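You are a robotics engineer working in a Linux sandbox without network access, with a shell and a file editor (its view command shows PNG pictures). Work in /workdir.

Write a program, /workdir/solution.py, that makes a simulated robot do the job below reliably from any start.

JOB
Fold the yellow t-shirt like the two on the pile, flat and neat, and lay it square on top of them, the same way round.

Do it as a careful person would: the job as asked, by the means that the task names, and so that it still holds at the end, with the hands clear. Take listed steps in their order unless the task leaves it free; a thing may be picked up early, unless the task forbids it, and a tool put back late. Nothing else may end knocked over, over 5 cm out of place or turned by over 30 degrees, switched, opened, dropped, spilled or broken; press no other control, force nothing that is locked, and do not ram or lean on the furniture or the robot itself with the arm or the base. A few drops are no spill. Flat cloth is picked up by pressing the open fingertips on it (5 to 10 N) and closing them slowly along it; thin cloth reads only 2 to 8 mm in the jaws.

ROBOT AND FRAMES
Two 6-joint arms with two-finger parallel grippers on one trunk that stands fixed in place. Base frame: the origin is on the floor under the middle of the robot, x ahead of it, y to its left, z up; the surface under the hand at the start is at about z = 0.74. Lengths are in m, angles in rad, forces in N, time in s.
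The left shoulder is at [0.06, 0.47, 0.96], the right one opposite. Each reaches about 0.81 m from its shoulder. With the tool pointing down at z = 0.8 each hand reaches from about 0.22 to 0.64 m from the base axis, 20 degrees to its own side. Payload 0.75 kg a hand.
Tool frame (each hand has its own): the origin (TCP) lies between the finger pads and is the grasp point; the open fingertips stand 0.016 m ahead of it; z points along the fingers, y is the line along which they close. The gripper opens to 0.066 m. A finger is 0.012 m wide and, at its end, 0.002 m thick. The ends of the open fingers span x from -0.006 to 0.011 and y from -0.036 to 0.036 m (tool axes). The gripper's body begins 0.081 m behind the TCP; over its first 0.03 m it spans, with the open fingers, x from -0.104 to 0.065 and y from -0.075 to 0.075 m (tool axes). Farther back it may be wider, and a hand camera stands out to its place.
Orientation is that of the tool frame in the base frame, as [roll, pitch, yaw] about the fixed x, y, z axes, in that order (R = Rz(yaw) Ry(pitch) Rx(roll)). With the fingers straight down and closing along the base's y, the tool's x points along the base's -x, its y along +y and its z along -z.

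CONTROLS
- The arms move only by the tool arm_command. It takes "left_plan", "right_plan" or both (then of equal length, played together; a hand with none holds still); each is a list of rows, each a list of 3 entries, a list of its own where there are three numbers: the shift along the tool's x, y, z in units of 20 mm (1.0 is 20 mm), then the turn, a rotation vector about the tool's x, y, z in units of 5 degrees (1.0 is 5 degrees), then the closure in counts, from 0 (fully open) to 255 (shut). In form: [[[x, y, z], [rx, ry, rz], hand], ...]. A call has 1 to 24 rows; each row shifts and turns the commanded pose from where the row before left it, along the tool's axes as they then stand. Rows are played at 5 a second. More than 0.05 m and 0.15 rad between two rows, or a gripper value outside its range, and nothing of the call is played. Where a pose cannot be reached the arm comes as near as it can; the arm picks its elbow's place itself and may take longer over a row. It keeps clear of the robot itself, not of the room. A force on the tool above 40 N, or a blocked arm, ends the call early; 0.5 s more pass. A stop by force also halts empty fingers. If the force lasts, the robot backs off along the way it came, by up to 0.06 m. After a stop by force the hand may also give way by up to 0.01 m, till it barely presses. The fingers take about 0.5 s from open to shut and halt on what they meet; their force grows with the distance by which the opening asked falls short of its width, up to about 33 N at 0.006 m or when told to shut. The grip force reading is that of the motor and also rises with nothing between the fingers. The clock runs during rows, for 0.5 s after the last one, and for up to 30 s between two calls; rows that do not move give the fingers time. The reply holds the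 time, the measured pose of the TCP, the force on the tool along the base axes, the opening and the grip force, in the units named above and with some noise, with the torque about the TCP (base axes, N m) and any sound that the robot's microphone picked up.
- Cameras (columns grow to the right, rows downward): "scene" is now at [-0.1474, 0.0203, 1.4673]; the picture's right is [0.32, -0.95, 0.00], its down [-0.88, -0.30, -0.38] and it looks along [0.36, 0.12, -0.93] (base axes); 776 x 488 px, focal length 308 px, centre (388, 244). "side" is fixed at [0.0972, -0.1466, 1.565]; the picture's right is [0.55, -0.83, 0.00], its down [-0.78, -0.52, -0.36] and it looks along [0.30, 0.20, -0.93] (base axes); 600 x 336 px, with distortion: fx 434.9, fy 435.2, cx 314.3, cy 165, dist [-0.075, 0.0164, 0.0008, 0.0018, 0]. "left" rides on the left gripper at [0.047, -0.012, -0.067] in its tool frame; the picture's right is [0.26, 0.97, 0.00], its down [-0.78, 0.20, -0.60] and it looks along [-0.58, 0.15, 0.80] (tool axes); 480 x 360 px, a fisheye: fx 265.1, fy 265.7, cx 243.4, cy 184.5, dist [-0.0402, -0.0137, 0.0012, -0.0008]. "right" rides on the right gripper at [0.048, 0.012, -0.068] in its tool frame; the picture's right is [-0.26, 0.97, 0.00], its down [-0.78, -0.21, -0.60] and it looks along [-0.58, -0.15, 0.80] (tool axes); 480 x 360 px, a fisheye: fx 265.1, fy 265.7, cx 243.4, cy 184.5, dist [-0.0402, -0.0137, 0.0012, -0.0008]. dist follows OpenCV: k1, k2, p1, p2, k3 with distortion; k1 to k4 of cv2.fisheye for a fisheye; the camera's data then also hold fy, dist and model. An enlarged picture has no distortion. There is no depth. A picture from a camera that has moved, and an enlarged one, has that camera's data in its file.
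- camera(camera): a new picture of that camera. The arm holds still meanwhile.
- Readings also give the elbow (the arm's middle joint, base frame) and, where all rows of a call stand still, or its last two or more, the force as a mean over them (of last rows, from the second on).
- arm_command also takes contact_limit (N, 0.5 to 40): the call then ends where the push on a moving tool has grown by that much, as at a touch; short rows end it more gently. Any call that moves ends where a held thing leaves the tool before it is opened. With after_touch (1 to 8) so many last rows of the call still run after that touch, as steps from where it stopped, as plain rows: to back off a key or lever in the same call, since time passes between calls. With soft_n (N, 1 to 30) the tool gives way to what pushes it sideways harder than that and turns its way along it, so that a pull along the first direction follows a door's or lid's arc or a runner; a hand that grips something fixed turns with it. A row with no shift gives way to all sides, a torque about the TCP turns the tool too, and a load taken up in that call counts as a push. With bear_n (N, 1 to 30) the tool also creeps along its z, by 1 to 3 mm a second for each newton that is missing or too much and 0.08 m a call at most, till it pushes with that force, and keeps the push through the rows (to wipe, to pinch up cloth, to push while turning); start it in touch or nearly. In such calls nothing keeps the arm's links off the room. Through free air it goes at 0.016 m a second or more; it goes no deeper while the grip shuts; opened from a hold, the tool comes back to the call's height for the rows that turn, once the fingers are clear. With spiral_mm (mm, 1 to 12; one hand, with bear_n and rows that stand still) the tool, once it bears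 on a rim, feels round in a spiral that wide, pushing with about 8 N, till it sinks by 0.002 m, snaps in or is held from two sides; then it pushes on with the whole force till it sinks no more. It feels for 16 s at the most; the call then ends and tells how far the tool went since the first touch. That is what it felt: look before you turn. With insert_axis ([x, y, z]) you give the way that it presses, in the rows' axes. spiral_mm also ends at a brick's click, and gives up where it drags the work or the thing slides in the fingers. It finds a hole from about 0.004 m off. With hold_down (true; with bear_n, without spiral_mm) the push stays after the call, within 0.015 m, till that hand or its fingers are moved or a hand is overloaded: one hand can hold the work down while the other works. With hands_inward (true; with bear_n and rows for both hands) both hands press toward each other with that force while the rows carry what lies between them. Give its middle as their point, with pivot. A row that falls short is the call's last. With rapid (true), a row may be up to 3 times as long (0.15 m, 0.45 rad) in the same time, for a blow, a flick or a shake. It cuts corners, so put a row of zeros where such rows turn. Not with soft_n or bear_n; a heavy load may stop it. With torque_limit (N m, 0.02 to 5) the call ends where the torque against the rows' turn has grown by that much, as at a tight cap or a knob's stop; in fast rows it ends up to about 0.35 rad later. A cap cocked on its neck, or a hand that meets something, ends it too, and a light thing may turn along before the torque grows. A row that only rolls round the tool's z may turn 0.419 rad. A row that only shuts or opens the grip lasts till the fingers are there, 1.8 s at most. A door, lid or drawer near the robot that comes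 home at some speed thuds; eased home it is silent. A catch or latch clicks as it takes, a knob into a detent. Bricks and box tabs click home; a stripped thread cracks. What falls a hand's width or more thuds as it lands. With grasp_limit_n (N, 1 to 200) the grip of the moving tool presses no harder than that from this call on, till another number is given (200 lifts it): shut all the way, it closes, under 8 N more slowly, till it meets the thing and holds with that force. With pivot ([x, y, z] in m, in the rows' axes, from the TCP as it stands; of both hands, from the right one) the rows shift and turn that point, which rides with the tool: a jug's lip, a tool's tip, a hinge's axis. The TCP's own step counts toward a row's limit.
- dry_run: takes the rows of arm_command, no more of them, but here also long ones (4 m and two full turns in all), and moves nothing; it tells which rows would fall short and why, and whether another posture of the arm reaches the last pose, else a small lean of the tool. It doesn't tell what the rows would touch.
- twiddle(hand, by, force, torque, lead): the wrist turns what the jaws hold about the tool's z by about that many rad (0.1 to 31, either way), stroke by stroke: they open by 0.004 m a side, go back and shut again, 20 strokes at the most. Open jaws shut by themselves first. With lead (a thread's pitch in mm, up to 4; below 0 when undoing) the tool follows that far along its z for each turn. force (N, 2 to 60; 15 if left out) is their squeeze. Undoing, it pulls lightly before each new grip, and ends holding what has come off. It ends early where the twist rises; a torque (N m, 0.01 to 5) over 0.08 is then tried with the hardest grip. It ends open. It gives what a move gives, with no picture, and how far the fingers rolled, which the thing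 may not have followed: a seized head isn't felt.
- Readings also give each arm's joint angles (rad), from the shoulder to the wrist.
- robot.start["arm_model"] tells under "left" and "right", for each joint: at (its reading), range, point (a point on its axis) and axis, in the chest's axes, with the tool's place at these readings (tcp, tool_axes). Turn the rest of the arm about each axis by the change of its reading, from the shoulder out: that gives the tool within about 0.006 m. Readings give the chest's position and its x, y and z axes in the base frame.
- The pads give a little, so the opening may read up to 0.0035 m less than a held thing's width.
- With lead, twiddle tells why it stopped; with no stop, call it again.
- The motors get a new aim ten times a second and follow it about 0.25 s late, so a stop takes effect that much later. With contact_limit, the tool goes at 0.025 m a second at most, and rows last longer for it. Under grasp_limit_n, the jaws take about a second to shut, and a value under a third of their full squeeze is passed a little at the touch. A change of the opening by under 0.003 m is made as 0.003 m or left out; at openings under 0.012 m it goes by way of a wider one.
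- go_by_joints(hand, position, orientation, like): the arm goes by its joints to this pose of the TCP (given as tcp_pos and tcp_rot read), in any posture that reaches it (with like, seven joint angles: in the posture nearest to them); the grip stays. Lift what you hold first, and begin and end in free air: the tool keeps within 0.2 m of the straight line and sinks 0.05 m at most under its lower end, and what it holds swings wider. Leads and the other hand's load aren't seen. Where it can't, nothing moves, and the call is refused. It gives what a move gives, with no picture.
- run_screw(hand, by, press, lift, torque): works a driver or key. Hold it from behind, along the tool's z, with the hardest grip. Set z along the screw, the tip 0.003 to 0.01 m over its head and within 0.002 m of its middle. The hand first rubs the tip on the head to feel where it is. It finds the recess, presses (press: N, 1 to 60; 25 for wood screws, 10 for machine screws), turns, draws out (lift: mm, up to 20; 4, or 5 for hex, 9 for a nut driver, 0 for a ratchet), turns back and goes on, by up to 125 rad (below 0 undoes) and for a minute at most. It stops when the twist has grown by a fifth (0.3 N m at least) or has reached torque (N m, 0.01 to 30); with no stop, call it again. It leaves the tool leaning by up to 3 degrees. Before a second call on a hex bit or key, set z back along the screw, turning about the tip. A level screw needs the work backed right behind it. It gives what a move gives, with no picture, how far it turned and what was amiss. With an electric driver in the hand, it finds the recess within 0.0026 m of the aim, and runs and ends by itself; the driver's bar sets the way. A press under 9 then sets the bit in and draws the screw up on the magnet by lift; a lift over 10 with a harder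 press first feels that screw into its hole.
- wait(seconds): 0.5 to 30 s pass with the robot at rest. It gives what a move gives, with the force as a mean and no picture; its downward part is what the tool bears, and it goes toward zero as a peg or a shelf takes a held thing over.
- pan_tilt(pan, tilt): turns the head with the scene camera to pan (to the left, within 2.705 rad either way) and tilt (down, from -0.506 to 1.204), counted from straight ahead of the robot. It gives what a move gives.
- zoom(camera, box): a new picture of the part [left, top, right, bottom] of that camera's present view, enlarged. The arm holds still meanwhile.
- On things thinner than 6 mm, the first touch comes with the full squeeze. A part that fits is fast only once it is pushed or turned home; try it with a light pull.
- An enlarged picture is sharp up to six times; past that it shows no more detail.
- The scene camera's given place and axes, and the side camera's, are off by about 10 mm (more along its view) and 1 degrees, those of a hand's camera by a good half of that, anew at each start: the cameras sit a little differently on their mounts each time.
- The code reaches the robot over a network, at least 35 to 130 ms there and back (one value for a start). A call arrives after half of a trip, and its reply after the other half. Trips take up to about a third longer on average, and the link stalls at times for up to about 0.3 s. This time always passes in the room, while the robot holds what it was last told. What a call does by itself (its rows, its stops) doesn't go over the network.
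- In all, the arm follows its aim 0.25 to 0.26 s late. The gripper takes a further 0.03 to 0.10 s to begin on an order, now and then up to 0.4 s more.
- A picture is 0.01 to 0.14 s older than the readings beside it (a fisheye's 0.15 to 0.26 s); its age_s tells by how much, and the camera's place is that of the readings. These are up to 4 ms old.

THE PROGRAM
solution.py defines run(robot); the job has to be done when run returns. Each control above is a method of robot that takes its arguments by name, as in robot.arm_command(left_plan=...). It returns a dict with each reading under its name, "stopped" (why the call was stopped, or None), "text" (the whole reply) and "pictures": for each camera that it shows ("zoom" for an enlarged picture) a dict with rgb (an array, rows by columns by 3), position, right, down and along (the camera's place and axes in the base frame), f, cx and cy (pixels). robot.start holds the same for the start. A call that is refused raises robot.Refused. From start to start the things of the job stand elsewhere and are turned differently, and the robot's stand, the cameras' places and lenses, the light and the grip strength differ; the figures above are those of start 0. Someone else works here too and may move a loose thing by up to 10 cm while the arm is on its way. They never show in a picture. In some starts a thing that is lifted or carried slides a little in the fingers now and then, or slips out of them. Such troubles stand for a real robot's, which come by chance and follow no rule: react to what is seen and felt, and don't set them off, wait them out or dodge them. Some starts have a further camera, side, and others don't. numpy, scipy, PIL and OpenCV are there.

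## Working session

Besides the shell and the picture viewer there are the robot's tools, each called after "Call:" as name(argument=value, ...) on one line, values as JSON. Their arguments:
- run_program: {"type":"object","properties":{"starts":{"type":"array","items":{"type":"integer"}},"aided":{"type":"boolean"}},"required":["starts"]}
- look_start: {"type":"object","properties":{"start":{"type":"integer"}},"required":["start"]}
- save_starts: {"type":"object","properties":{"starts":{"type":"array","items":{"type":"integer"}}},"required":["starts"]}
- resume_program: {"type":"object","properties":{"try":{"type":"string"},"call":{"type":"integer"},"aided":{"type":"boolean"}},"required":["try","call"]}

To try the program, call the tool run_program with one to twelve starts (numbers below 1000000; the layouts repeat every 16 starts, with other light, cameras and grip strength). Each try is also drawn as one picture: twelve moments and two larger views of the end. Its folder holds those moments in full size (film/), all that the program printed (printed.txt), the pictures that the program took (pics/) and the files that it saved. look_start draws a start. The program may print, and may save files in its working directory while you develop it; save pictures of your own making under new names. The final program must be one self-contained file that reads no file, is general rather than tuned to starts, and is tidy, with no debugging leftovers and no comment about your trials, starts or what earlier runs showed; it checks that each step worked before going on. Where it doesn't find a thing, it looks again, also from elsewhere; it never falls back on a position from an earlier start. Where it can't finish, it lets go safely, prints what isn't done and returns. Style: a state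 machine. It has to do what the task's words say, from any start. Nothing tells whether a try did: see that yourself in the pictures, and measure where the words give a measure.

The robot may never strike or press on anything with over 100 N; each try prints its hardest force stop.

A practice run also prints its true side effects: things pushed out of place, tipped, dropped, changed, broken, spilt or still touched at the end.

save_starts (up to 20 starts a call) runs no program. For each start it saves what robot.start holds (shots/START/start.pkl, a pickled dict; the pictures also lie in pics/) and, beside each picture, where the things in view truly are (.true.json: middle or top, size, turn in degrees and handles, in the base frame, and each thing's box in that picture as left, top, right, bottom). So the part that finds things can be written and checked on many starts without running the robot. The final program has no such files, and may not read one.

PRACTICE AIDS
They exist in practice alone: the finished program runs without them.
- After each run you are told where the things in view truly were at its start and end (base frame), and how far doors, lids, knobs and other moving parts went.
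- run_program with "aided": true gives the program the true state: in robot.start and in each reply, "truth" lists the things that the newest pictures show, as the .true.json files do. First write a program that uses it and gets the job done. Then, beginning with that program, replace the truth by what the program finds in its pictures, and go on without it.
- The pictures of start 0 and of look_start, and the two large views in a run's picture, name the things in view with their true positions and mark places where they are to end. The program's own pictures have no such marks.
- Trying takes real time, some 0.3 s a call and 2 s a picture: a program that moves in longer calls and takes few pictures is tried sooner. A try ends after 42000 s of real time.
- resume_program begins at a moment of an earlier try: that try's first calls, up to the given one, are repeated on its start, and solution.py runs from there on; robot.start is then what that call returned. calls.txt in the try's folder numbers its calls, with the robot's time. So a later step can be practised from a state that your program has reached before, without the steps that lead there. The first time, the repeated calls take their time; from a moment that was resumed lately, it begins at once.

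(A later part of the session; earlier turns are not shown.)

View /workdir/tmp/a.jpg

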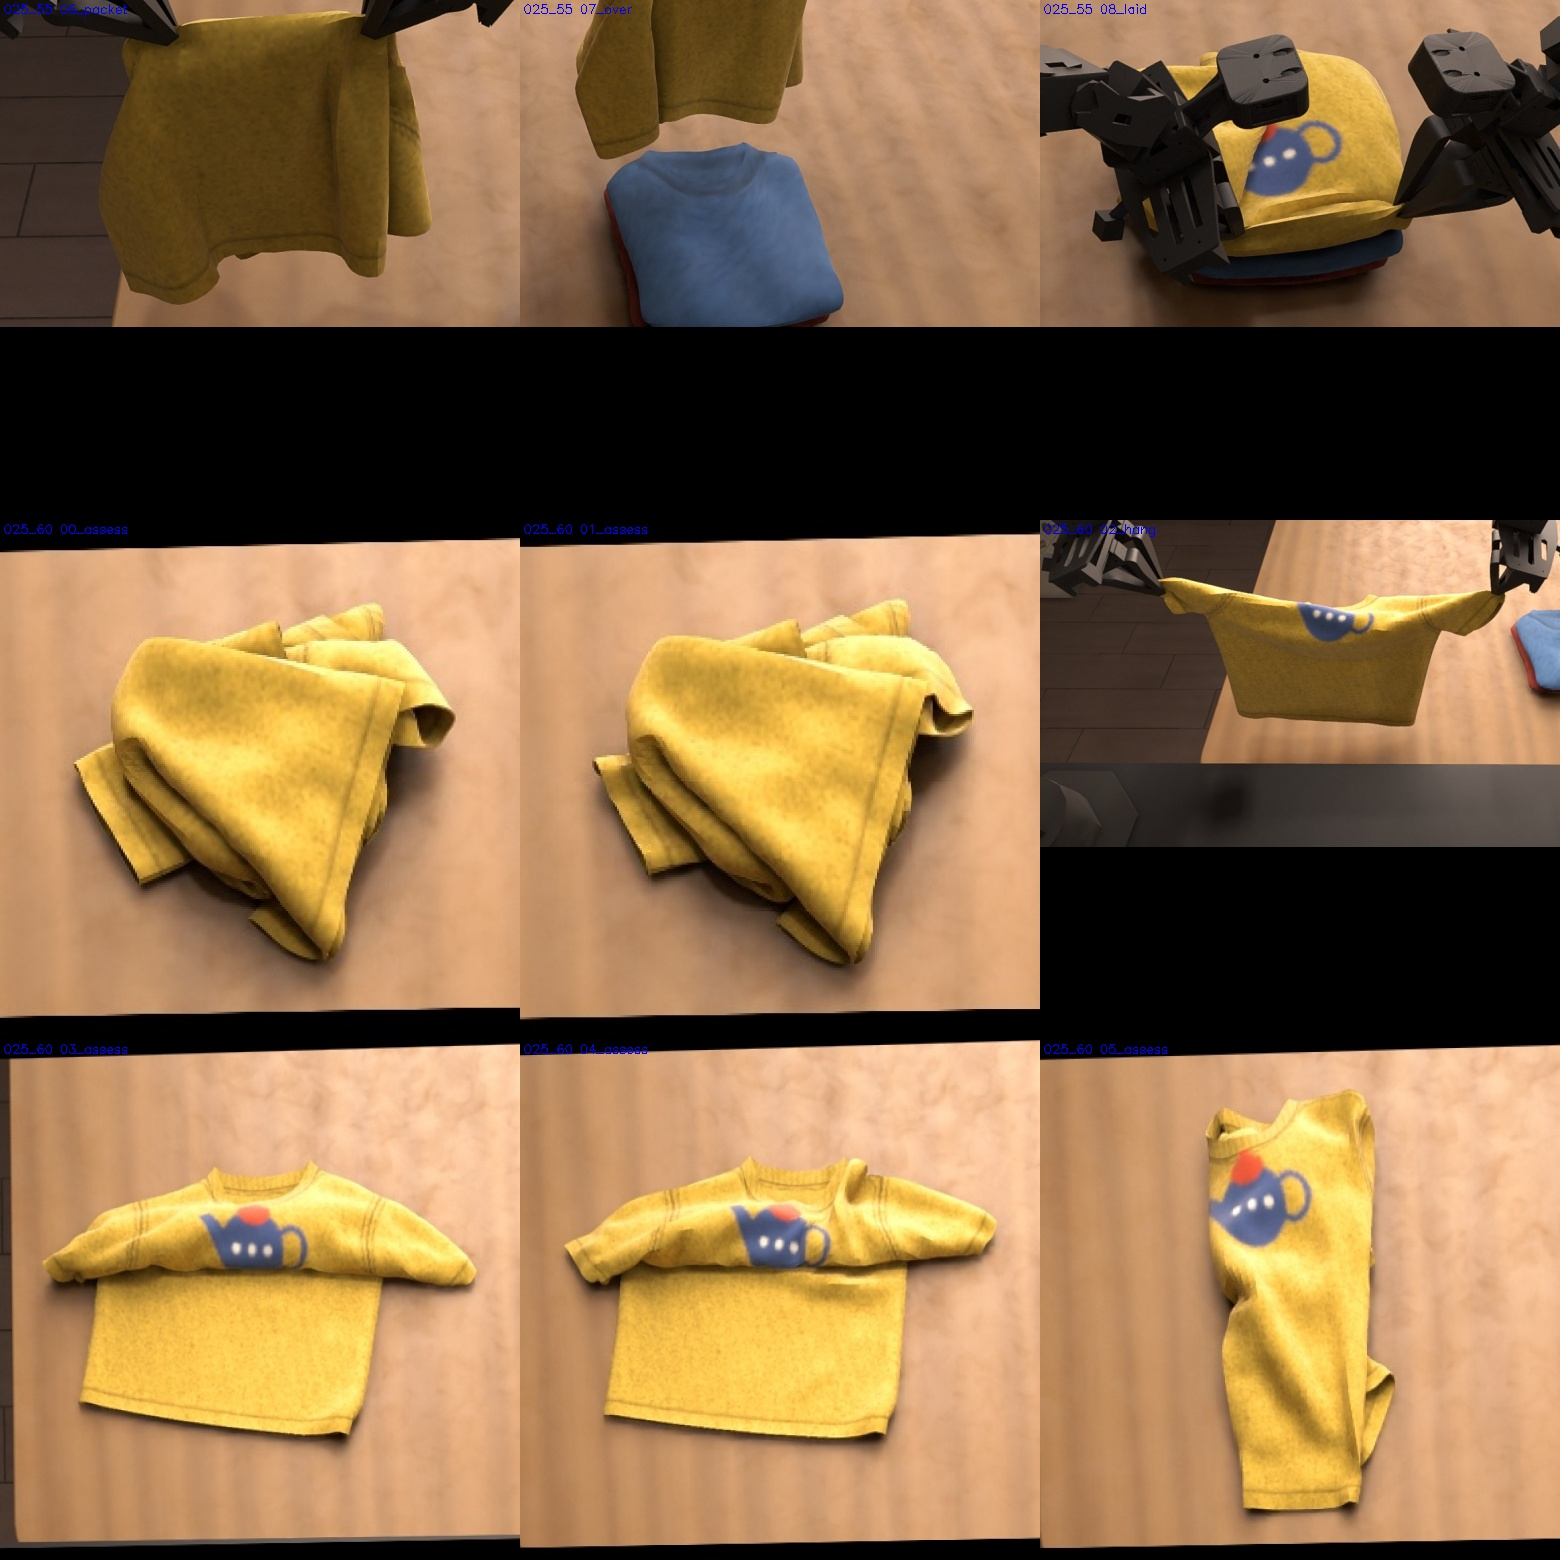

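```bash
cd /workdir; ls; ls dev dev/src; wc -l dev/src/*
```

```text
dev
pics
runs
shots
solution.py
start0
tmp
dev:
__pycache__
build.py
film.py
last.sh
layouts.py
lib0.py
mock.py
off.py
pick.py
rows.py
show.sh
sol.py
src
src_012
src_013
src_019
src_020
stack.py
x_cal.py
x_e.py
x_par.py
x_run.py
x_var.py

dev/src:
a_base.py
b_camera.py
c_scene.py
d_shirt.py
e_plan.py
f_machine.py
z_debug.py
  275 dev/src/a_base.py
  107 dev/src/b_camera.py
  115 dev/src/c_scene.py
  168 dev/src/d_shirt.py
  196 dev/src/e_plan.py
  479 dev/src/f_machine.py
   84 dev/src/z_debug.py
 1424 total
```

```bash
cd /workdir; cat dev/src/f_machine.py
```

```text
# ---------------------------------------------------------------- the job

PARKED = {"left": Waypoint(at([0.24, 0.5], 0.27), tool_rotation(-0.7, 0.3)),
          "right": Waypoint(at([0.24, -0.5], 0.27), tool_rotation(0.7, 0.3))}
HEAD_POSES = ((0.0, 0.85), (0.0, 1.0), (-0.25, 0.9), (0.25, 0.9))
PRESS = 0.011                                   # how far under the table a pinching hand aims
SLEEVE_SPAN = 0.39
HELD_WIDTHS = np.array([0.118, 0.125])          # from each hand on one crease to the other crease
MOST_FAILURES, MOST_OPENINGS, MOST_TUCKS, MOST_PUSHES = 8, 8, 3, 3


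def letting_go(tip, way, sweep=0.025, opening=0.022):
    """Waypoints that open the fingers a little, stroke the pinched edge flat along way, and rise."""
    return [Waypoint(tip + np.r_[way * sweep * share, rise], None, opening)
            for share, rise in ((0.15, 0.0), (0.45, 0.0), (0.8, 0.0), (1.0, 0.01), (1.0, 0.04), (1.0, 0.08))]


class Folder:
    """The state machine: each state is a method that returns the next one."""

    def __init__(self, robot):
        self.robot = robot
        self.arms = Arms(robot)
        self.head_poses = itertools.cycle(HEAD_POSES)
        self.overview = self.correction = self.table = None
        self.pile = self.home = None            # the pile, and where it stood before it was slid
        self.shirt = self.frame = self.collar = None
        self.spot = self.span = self.side = self.rots = None    # how the hands lay what they hold
        self.crease_sides = SIDES
        self.lookout = self.assess              # the state that looks again after a failure
        self.failures = self.misses = self.openings = self.tucks = self.pushes = 0
        self.undone = "the shirt is not folded"

    # ------------------------------------------------------------ looking

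    def zoom(self, corners):
        """An enlarged picture that holds these points."""
        view = View(self.overview, self.correction)
        pixels = view.pixel(corners)
        limit = np.array(view.rgb.shape[1::-1]) - 1
        box = np.r_[np.clip(pixels.min(0), 0, limit - 20), np.clip(pixels.max(0), 20, limit)]
        picture = self.robot.zoom(camera="scene", box=[int(edge) for edge in box])["pictures"]["zoom"]
        return View(picture, self.correction)

    def zoom_on(self, centre, half, height=0.0):
        return self.zoom([at(centre + half * np.array([i, j]), height) for i in (-1, 1) for j in (-1, 1)])

    def zoom_on_table(self):
        return self.zoom([at([x, y], 0.0) for x, y in ((0.35, 0.66), (0.35, -0.66), (0.12, 0.0), (1.0, 0.0))])

    def park(self, hands=HANDS, opening=0.032):
        routes = {}
        for hand in hands:
            tip = self.arms.aim[hand].tip
            routes[hand] = [Waypoint(at(tip, max(tip[2] - TABLE_Z, 0.1))), PARKED[hand]._replace(opening=opening)]
        self.arms.move(routes)

    def pile_in(self, wide):
        rough = find_pile(wide, [0.5, 0.0], 0.65, 0.003)
        return rough and find_pile(self.zoom_on(rough.frame.origin, 0.16, 0.03), rough.frame.origin, 0.17, 0.00125)

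    def see_pile(self, wide):
        pile = self.pile_in(wide)
        if not pile:
            raise NotFound("the pile is not in view")
        self.pile = pile

    def look(self, height=0.004):
        """Takes the hands out of the way and finds the shirt anew."""
        self.park()
        wide = self.zoom_on_table()
        outline = Shirt(Plan(wide, [0.5, 0.0], 0.65, 0.004, height)).outline
        centre, half = (outline.min(0) + outline.max(0)) / 2, np.ptp(outline, axis=0).max() / 2 + 0.05
        self.shirt = Shirt(Plan(self.zoom_on(centre, half - 0.02, height), centre, half, 0.00125, height))
        show(self)  #D
        return wide

    def sight_fingertips(self, wide, clearance, x, half):
        """Shows both shut hands to the camera against bare table, near x and half to each side."""
        middles = np.array([[x + dx, y] for dx in np.arange(0, 0.11, 0.02) for y in (0.03, 0.07, -0.02, -0.07, -0.12)])
        tips = np.array([[at(middle + [0, side * half], 0.12) for side in SIDES] for middle in middles])
        bare = np.minimum(clearance(wide.place(wide.pixel(tips), 0.0)).min(1), 0.06)
        reach = np.min([best_margin(hand, tips[:, i, :2], 0.0) for i, hand in enumerate(HANDS)], 0)
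        tips = tips[(bare + np.minimum(reach - 0.02, 0) * 10).argmax()]
        self.arms.move({hand: [Waypoint(tip, tool_rotation(-side * 1.25, 0.6), 0.0)]
                        for hand, side, tip in zip(HANDS, SIDES, tips)})
        view = self.zoom_on(tips.mean(0)[:2], half + 0.1, 0.12)
        pixels = {hand: find_fingertip(view, self.arms.measured(hand)) for hand in HANDS}
        return [(hand, self.arms.measured(hand).tip, view.picture, pixel)
                for hand, pixel in pixels.items() if pixel is not None]

    # ------------------------------------------------------------ handling

    def for_both(self, grips):
        """Two grips, each given to the hand that is better placed for it."""
        choices = [dict(zip(HANDS, order)) for order in (grips, grips[::-1])]
        choices = [c for c in choices if (c["left"].meet - c["right"].meet)[1] > -0.03]
        rated = [(choose_postures(choice, self.pile), choice) for choice in choices]
        rated = [(cost_of(postures.values()), choice) for postures, choice in rated if postures]
        if not rated:
            raise StepFailed("the shirt lies out of reach")
        return min(rated, key=lambda item: item[0])[1]

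    def pinch(self, grips):
        """Pinches up the cloth, after a last look that it still lies there."""
        chosen = choose_postures(grips, self.pile)
        if not chosen:
            raise StepFailed("the shirt lies out of reach")
        log("   pinch", *[f"{h} meet {grips[h].meet} place {p.place} cost {p.cost:.2f} fingers {p.rot.apply(UP)} y {p.rot.apply([0, 1, 0])}" for h, p in chosen.items()])  #D
        self.arms.move({hand: [Waypoint(at(place, 0.09), rot, grips[hand].width), Waypoint(at(place, 0.045), rot)]
                        for hand, (_, place, rot) in chosen.items()})
        centre, half = self.shirt.plan.centre, self.shirt.plan.count * self.shirt.plan.cell
        if self.shirt.has_moved(Plan(self.zoom_on(centre, half), centre, half, 0.002, 0.004)):
            raise StepFailed("the shirt was moved")
        drift = {hand: 0.7 * self.arms.lag(hand)[:2] for hand in grips}
        self.arms.move({hand: [Waypoint(at(chosen[hand].place - drift[hand], grip.width / 2 * np.sin(grip.roll) + rise))
                               for rise in (0.016, 0.005, -0.002)] for hand, grip in grips.items()})
        for press in (PRESS, 0.7 * PRESS, 0.3 * PRESS):
            try:
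                self.arms.move({hand: self.shutting(hand, grip.meet - drift[hand], grip.roll, press)
                                for hand, grip in grips.items()})
                break
            except StepFailed:
                continue
        self.misses = 0 if all(map(self.arms.holds, grips)) else self.misses + 1
        self.check_hold()

    def shutting(self, hand, meet, roll, press):
        """Waypoints that press the fingertips down, shut them along the table toward meet, and rise."""
        start, _, opening = self.arms.aim[hand]
        low = self.arms.height(hand) - press
        sinking = opening / 2 * np.sin(roll) - 0.003
        return ([Waypoint(at(start, low))] * 3
                + [Waypoint(at(start[:2] + (meet - start[:2]) * share, low - sinking * share), None, opening * (1 - share))
                   for share in (0.2, 0.4, 0.6, 0.8, 1.0)]
                + [Waypoint(at(meet, 0.03))])

    def depth(self, usual):
        """How deep a grip reaches into the cloth: deeper after each miss."""
        return usual + 0.004 * min(self.misses, 3)

    def check_hold(self):
        for hand in HANDS:
            if not self.arms.holds(hand):
                raise StepFailed(f"the {hand} hand holds no cloth")

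    def lift(self, height):
        self.arms.move({hand: [Waypoint(at(self.arms.aim[hand].tip, height))] for hand in HANDS})

    def let_go(self, ways, **how):
        self.arms.move({hand: letting_go(self.arms.aim[hand].tip, way, **how) for hand, way in ways.items()})

    def carry(self, path, hands=HANDS):
        """The hands, their span apart across the spot's axis, go through (v, height) along it."""
        spot, routes = self.spot, {}
        for (hand, side), own in zip(sides_for(spot.v).items(), SIDES):
            rot = tool_rotation(angle_of(-side * spot.u) + own * 0.17, 0.35)
            routes[hand] = [Waypoint(at(spot.world([side * self.span / 2, v]), height), rot) for v, height in path]
        self.arms.move({hand: routes[hand] for hand in hands})

    def along_crease(self, path, speed=0.24):
        """The hands at the crease's ends go through (u, height), each given for both or for each of them."""
        routes = {}
        for i, (hand, end) in enumerate(zip(self.rots, (-1, 1))):
            v = CREASE_MIDDLE + end * self.span / 2
            own = [[np.broadcast_to(value, 2)[i] for value in point] for point in path]
            routes[hand] = [Waypoint(at(self.spot.world([self.side * u, v]), height), self.rots[hand]) for u, height in own]
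        self.arms.move(routes, speed)
        self.check_hold()

    def push_pile(self, shift):
        """Slides the pile along its own cross axis with the open fingertips of the nearer hand, low on its side."""
        middle, way = self.pile.frame.origin, unit(shift)
        face = middle - way * (self.pile.size[0] / 2 + 0.004)
        hand = min(HANDS, key=lambda hand: np.linalg.norm(middle - SHOULDER[hand][:2]))
        turn = wrap(angle_of(way) - azimuth(hand, face))
        halfway, pushing = (tool_rotation(azimuth(hand, face) + share * turn, 0.5) for share in (0.5, 1.0))
        start, end = face - 0.05 * way, face + shift
        self.pushes += 1
        self.arms.move({hand: [Waypoint(at(start, 0.2), halfway, 0.06), Waypoint(at(start, 0.11), pushing),
                               Waypoint(at(start, 0.02))]})
        self.arms.move({hand: [Waypoint(at(place, 0.007)) for place in (start + 0.01 * way, end, end)]}, 0.08)
        self.arms.move({hand: [Waypoint(at(end - 0.04 * way, 0.025)), Waypoint(at(end - 0.05 * way, 0.11)),
                               Waypoint(at(end - 0.05 * way, 0.2), halfway)]})
        self.pile.frame = Frame(middle + shift, self.pile.frame.v)

    # ------------------------------------------------------------ states: opening the shirt

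    def survey(self):
        """Finds the table, then sets the camera right by where it sees the fingertips."""
        pan, tilt = next(self.head_poses)
        self.robot.pan_tilt(pan=pan, tilt=tilt)
        self.park(opening=0.0)
        self.overview = self.robot.camera(camera="scene")["pictures"]["scene"]
        self.correction = np.zeros(6)
        wide = self.zoom_on_table()
        plan = Plan(wide, [0.5, 0.0], 0.65, 0.004, 0.0)
        table = find_table(plan)
        if table is None:
            raise NotFound("the table is not in view")
        room = plan.cell * ndimage.distance_transform_edt(plan.fill(table) & (yellow_mask(plan) + blue_mask(plan) == 0))
        sightings = []
        for x, half in ((0.52, 0.11), (0.36, 0.13), (0.45, 0.09), (0.3, 0.1)):
            sightings += self.sight_fingertips(wide, lambda xy: plan.read(room, xy), x, half)
            solution = solve_camera(sightings)
            if solution:
                self.correction, offsets = solution
                self.arms.shift_readings(offsets)
                corners = wide.pixel([at(corner, 0.0) for corner in table])
                self.table = View(wide.picture, self.correction).place(corners, 0.0)
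                return self.lookout
        raise NotFound("the fingertips were not seen clearly")

    def assess(self):
        """Chooses the next step by how the shirt lies."""
        self.see_pile(self.look())
        hem = self.shirt.match(HEM_PATTERN)
        log(f"   hem {hem.score:.2f} area {self.shirt.area:.3f} print", self.shirt.shows_print, "frame", hem.frame.origin, hem.frame.v)  #D
        hem_is_free = hem.score > 0.7 and self.shirt.area > 0.048
        if hem_is_free:
            collar = self.shirt.collar(hem.frame)
            log(f"   collar {collar.score:.4f} at", hem.frame.local(collar.frame.origin), collar.frame.v)  #D
            self.frame, self.collar, self.crease_sides = hem.frame, collar.frame, SIDES
            if collar.score > 0.005 and self.shirt.shows_print and self.shirt.area > 0.06:
                return self.hang_by_crease
        self.openings += 1
        if self.openings > MOST_OPENINGS:
            self.undone = "the shirt could not be spread flat, so it is not folded"
            return self.finish
        if hem_is_free and not self.shirt.shows_print:
            return self.hang_by_hem
        self.frame, score = self.shirt.match(UPPER_PATTERN)
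        log(f"   upper {score:.2f}")  #D
        return self.hang_by_sleeves if score > 0.53 and self.shirt.area > 0.05 else self.open_heap

    def open_heap(self):
        """Takes the shirt by its two far ends; of the nearer one, which is seen better, it takes less."""
        ends = zip(self.shirt.far_ends(), (0.01, 0.015))
        self.pinch(self.for_both([end_grip(end, out, self.depth(depth)) for (end, out), depth in ends]))
        return self.spread

    def hang_by_sleeves(self):
        """Takes the shirt by the ends of its sleeves."""
        ends = [self.shirt.sleeve_end(self.frame, side) for side in SIDES]
        self.pinch(self.for_both([edge_grip(end, self.shirt.way_out(end), self.depth(0.022)) for end in ends]))
        return self.spread

    def spread(self):
        """Draws the hands apart in the air till the shirt has fallen open or is taut."""
        self.spot = opening_spot(self.table, self.pile, SLEEVE_SPAN)
        log("   spot", self.spot.origin, self.spot.v)  #D
        self.span = np.clip(self.arms.span(), 0.24, SLEEVE_SPAN)
        self.lift(0.13)
        self.carry([(-0.25, 0.3), (-0.25, 0.34)])
        while self.span < SLEEVE_SPAN and self.arms.span() > self.span - 0.02:
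            self.span = min(self.span + 0.03, SLEEVE_SPAN)
            self.carry([(-0.25, 0.34)])
        keep(self.zoom_on(self.spot.world([0, -0.25]), 0.25, 0.25).rgb, "hang"); log("   span", self.arms.span(), self.span)  #D
        self.check_hold()
        if self.arms.span() < self.span - 0.02:
            self.span = self.arms.span() - 0.04
        return self.lay_open if self.span > SLEEVE_SPAN - 0.07 else self.recover

    def lay_open(self):
        """Lays the hanging shirt on its back, its collar away from the robot."""
        self.carry(LAY_OPEN)
        self.let_go({"left": self.spot.u, "right": -self.spot.u})
        return self.assess

    def hang_by_hem(self):
        """Hangs the shirt from the corners of its hem, so that its top unfolds, and lays it down again."""
        frame = self.frame
        self.pinch(self.for_both([edge_grip(frame.world([side * HEM_GRIP, LENGTH]), frame.v, self.depth(0.022))
                                  for side in SIDES]))
        self.spot, self.span = hem_spot(self.table, self.pile), self.arms.span() + 0.004
        log("   spot", self.spot.origin, self.spot.v, self.span)  #D
        self.lift(0.1)
        self.carry([(0.2, 0.3), (0.12, 0.42)])
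        keep(self.zoom_on(self.spot.world([0, 0.15]), 0.25, 0.25).rgb, "hang")  #D
        self.check_hold()
        self.carry([(-0.02, 0.41), (-0.02, 0.38), (0.035, 0.33), (LENGTH - 0.05, 0.04), (LENGTH - 0.02, 0.015)])
        self.let_go({hand: self.spot.v for hand in HANDS})
        return self.assess

    # ------------------------------------------------------------ states: folding the sides under

    def crease_grips(self, side, collar_hand, hem_hand):
        grips = {}
        for hand, frame, end, station, depth in ((collar_hand, self.collar, -1, 0.06, 0.028),
                                                 (hem_hand, self.frame, 1, LENGTH - 0.04, 0.018)):
            u = side * np.clip(self.shirt.side_edge(frame, side, station, station)[0] - 0.014, 0.055, CREASE)
            place = frame.world([u, self.shirt.end_edge(frame, end, u) - end * self.depth(depth)])
            grips[hand] = ridge_grip(place, -side * frame.u, 0.042, CREASE_SLACK)
        return grips

    def hang_by_crease(self):
        """Takes the shirt at both ends of the line along which one side is to be folded under."""
        options = []
        for side, hands in itertools.product(self.crease_sides, (HANDS, HANDS[::-1])):
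            grips = self.crease_grips(side, *hands)
            postures = choose_postures(grips, self.pile)
            if postures and (grips["left"].meet - grips["right"].meet)[1] > -0.1:
                spot, cost = strip_spot(self.table, self.pile, side, *hands)
                log("   option", side, hands[0], f"{cost_of(postures.values()):.2f} {cost:.2f}", spot.origin, spot.v)  #D
                if spot.v @ self.frame.v > 0:
                    options.append((cost_of(postures.values()) + 10 * cost, side, grips, spot))
        if not options:
            raise StepFailed("the shirt lies out of reach")
        _, self.side, grips, self.spot = min(options, key=lambda option: option[0])
        self.pinch(grips)
        turn = Rotation.from_rotvec(UP * wrap(angle_of(self.spot.v) - angle_of(self.frame.v)))
        self.rots = {hand: turn * self.arms.aim[hand].rot for hand in grips}
        return self.stretch_crease

    def stretch_crease(self):
        """Lets the shirt hang from the crease and draws that taut."""
        self.lookout, self.span = self.assess, CREASE_SPAN
        self.lift(0.08)
        self.along_crease([(0.04, 0.2), TUCK[0]])
        while self.arms.span() > self.span - 0.014 and self.span < LENGTH - 0.02:
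            self.span += 0.014
            self.along_crease(TUCK[:1])
        log("   span", self.arms.span(), "asked", self.span)  #D
        return self.tuck_sides

    def excess_widths(self):
        """By how much the strip is too wide at each of the hands that hold its crease."""
        centre = self.spot.world([0.0, LENGTH / 2])
        plan = Plan(self.zoom_on(centre, 0.22), centre, 0.26, 0.002, 0.006)
        tips = self.spot.local([self.arms.measured(hand).tip for hand in self.rots])
        fold = far_fold(plan, self.spot, -self.side, tips[:, 1])
        keep(plan.rgb, "held"); log("   held", tips[:, 0], fold, fold is None or self.side * (tips[:, 0] - fold))  #D
        return np.zeros(2) if fold is None else self.side * (tips[:, 0] - fold) - HELD_WIDTHS

    def tuck_sides(self):
        """Lays the far side down, the body over it and the held side under the body, till the width is right."""
        less = np.zeros(2)
        for tries_left in (2, 1, 0):
            self.along_crease([(u, height - less) for u, height in TUCK[1:TUCK_TURN]]
                              + [(u - less, height) for u, height in TUCK[TUCK_TURN:]], 0.18)
            excess = self.excess_widths()
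            if np.abs(excess).max() < WIDTH_TOLERANCE or not tries_left:
                break
            less = np.clip(less + 0.7 * excess, -0.025, 0.025)
            self.along_crease([(0.0, 0.17), TUCK[0], TUCK[0]])
        self.lookout, self.tucks = self.check_strip, self.tucks + 1
        self.let_go({hand: unit(end * self.spot.v + 1.5 * self.side * self.spot.u) for hand, end in zip(self.rots, (-1, 1))})
        return self.check_strip

    def check_strip(self):
        """Measures the strip; a crooked one is tucked anew."""
        self.see_pile(self.look(0.008))
        box = Box(self.shirt.outline, self.spot.v)
        self.frame = Frame(box.frame.world([0.0, box.frame.local(box.outline)[:, 1].min()]), box.frame.v)
        collar = self.shirt.collar(self.frame)
        edges = np.array([self.shirt.side_edge(self.frame, side, 0.06, LENGTH - 0.04) for side in SIDES])
        log("   strip", box.size, self.frame.origin, self.frame.v, "ends", *[f"{self.shirt.end_edge(self.frame, e, 0.0):.3f}" for e in (-1, 1)])  #D
        for edge in edges: log("   edge", (1000 * edge[::3]).round())  #D
        log("   strip collar", collar.score, self.frame.local(collar.frame.origin), "print", self.frame.local(self.shirt.print_centre))  #D
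        if box.size[1] < LENGTH - 0.05 or box.size[0] > 2 * HALF_WIDTH - 0.05 or not self.shirt.shows_print:
            self.lookout = self.assess
            return self.assess
        if (edges.max() > STRIP_LIMITS[1] or edges.min() < STRIP_LIMITS[0]) and self.tucks < MOST_TUCKS:
            self.collar, self.crease_sides = self.frame, (self.side,)
            return self.hang_by_crease
        return self.fetch_pile if fetching_shift(self.table, self.pile).any() else self.take_strip

    # ------------------------------------------------------------ states: stacking

    def fetch_pile(self):
        """Slides the pile to where both hands reach over it."""
        if self.pushes >= MOST_PUSHES:
            self.undone = "the pile could not be brought within reach, so the shirt is not on it"
            return self.finish
        self.home = self.home or self.pile.frame
        self.push_pile(fetching_shift(self.table, self.pile))
        return self.check_strip

    def take_strip(self):
        """Takes the strip by both sides at half its length."""
        frame, grips = self.frame, {}
        for hand, side in sides_for(frame.v).items():
            edge = self.shirt.side_edge(frame, side, HALF_LENGTH - 0.01, HALF_LENGTH + 0.01).mean()
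            place = frame.world([side * (edge - self.depth(SIDE_DEPTH)), HALF_LENGTH])
            grips[hand] = ridge_grip(place, frame.v, 0.05, FOLD_SLACK)
        self.pinch(grips)
        self.span = np.linalg.norm(grips["left"].meet - grips["right"].meet) + 0.012
        return self.lay_on_pile

    def lay_on_pile(self):
        """Lifts the strip, so that it hangs folded in half, and lays it on the pile, collar first."""
        self.lookout = self.assess
        self.lift(0.27)
        keep(self.zoom_on(self.frame.world([0, .2]), 0.14, 0.17).rgb, "packet")  #D
        seen = self.pile_in(self.zoom_on_table())
        if seen and np.abs(seen.size - self.pile.size).max() < 0.01 and seen.frame.v @ self.pile.frame.v > 0.8:
            log("   pile again", seen.frame.origin - self.pile.frame.origin)  #D
            if np.linalg.norm(seen.frame.origin - self.pile.frame.origin) > 0.015:
                self.pile = seen
        pile = self.pile.frame
        turn = Rotation.from_rotvec(UP * wrap(angle_of(pile.v) - angle_of(self.frame.v)))
        laying = {hand: [Waypoint(at(pile.world([side * self.span / 2, v]), PILE_HEIGHT + height), turn * self.arms.aim[hand].rot)
                         for v, height in STACK] for hand, side in sides_for(pile.v).items()}
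        self.arms.move({hand: route[:1] for hand, route in laying.items()})
        keep(self.zoom_on(pile.origin, 0.16, 0.15).rgb, "over")  #D
        self.check_hold()
        try:
            self.arms.move({hand: route[1:] for hand, route in laying.items()}, 0.15)
        except StepFailed:
            if min(map(self.arms.height, HANDS)) > PILE_HEIGHT + 0.07:
                raise
        keep(self.zoom_on(pile.origin, 0.15, 0.06).rgb, "laid")  #D
        self.lookout = self.check_pile
        self.let_go({hand: side * pile.u for hand, side in sides_for(pile.v).items()}, sweep=0.045, opening=0.03)
        return self.check_pile

    def check_pile(self):
        """Measures the folded shirt against the pile."""
        self.look(PILE_HEIGHT + PACKET_HEIGHT / 2)
        box = Box(true_outline(self.shirt.plan, self.shirt.outline, PACKET_HEIGHT), self.pile.frame.v)
        points = self.pile.frame.local(box.outline)
        log("   result size", box.size, "off", self.pile.frame.local(box.frame.origin), "turn", np.degrees(wrap(angle_of(box.frame.v) - angle_of(self.pile.frame.v))), points.min(0), points.max(0), "pile", self.pile.size)  #D
        log_packet(self)  #D
        self.undone = None
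        return self.finish

    def finish(self):
        """Slides the pile back to where it stood, and takes the hands away."""
        self.lookout = self.finish
        if self.home:
            frame, home, self.home = self.pile.frame, self.home, None
            self.push_pile(frame.u * frame.local(home.origin)[0])
            self.look(PILE_HEIGHT + PACKET_HEIGHT / 2)  #D
        self.park()
        return None

    # ------------------------------------------------------------ states: when a step has failed

    def recover(self):
        """Lays down slack what hangs from the hands, drawn out over the table, and lets go."""
        hanging = [hand for hand in HANDS if self.arms.holds(hand) and self.arms.height(hand) > 0.1]
        if hanging and self.pile:
            self.spot = opening_spot(self.table, self.pile, SLEEVE_SPAN)
            if len(hanging) == 2:
                self.span = self.arms.span() - 0.04
            else:
                self.park([hand for hand in HANDS if hand not in hanging])
                self.span = -0.15
                self.carry([(-0.1, 0.36)], hanging)
                self.span = SLEEVE_SPAN
            self.carry([(-0.27, 0.32), (-0.22, 0.2), (-0.06, 0.025)][-1 if len(hanging) == 1 else 0:], hanging)
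        return self.release

    def release(self):
        """Opens both hands where they are, and looks again unless too much has failed."""
        self.arms.move({hand: [Waypoint(None, None, 0.032), Waypoint(self.arms.aim[hand].tip + 0.03 * UP)] for hand in HANDS})
        if self.failures >= MOST_FAILURES:
            return self.finish
        return self.lookout if self.table is not None else self.survey

    def run(self):
        state = self.survey
        state = getattr(self, 'first', state)  #D
        while state and self.failures < MOST_FAILURES + 3:
            try:
                checkpoint(self, state)  #D
                state = state()
            except (StepFailed, self.robot.Refused) as failure:
                log("   FAILED", failure)  #D
                print(f"{state.__name__} failed: {failure}")
                self.failures += 1
                if isinstance(failure, NotFound):
                    self.table = None
                state = self.release if state == self.recover else self.recover
        print(f"Not done: {self.undone}." if self.undone else "The shirt lies folded on the pile.")


def run(robot):
    Folder(robot).run()
```

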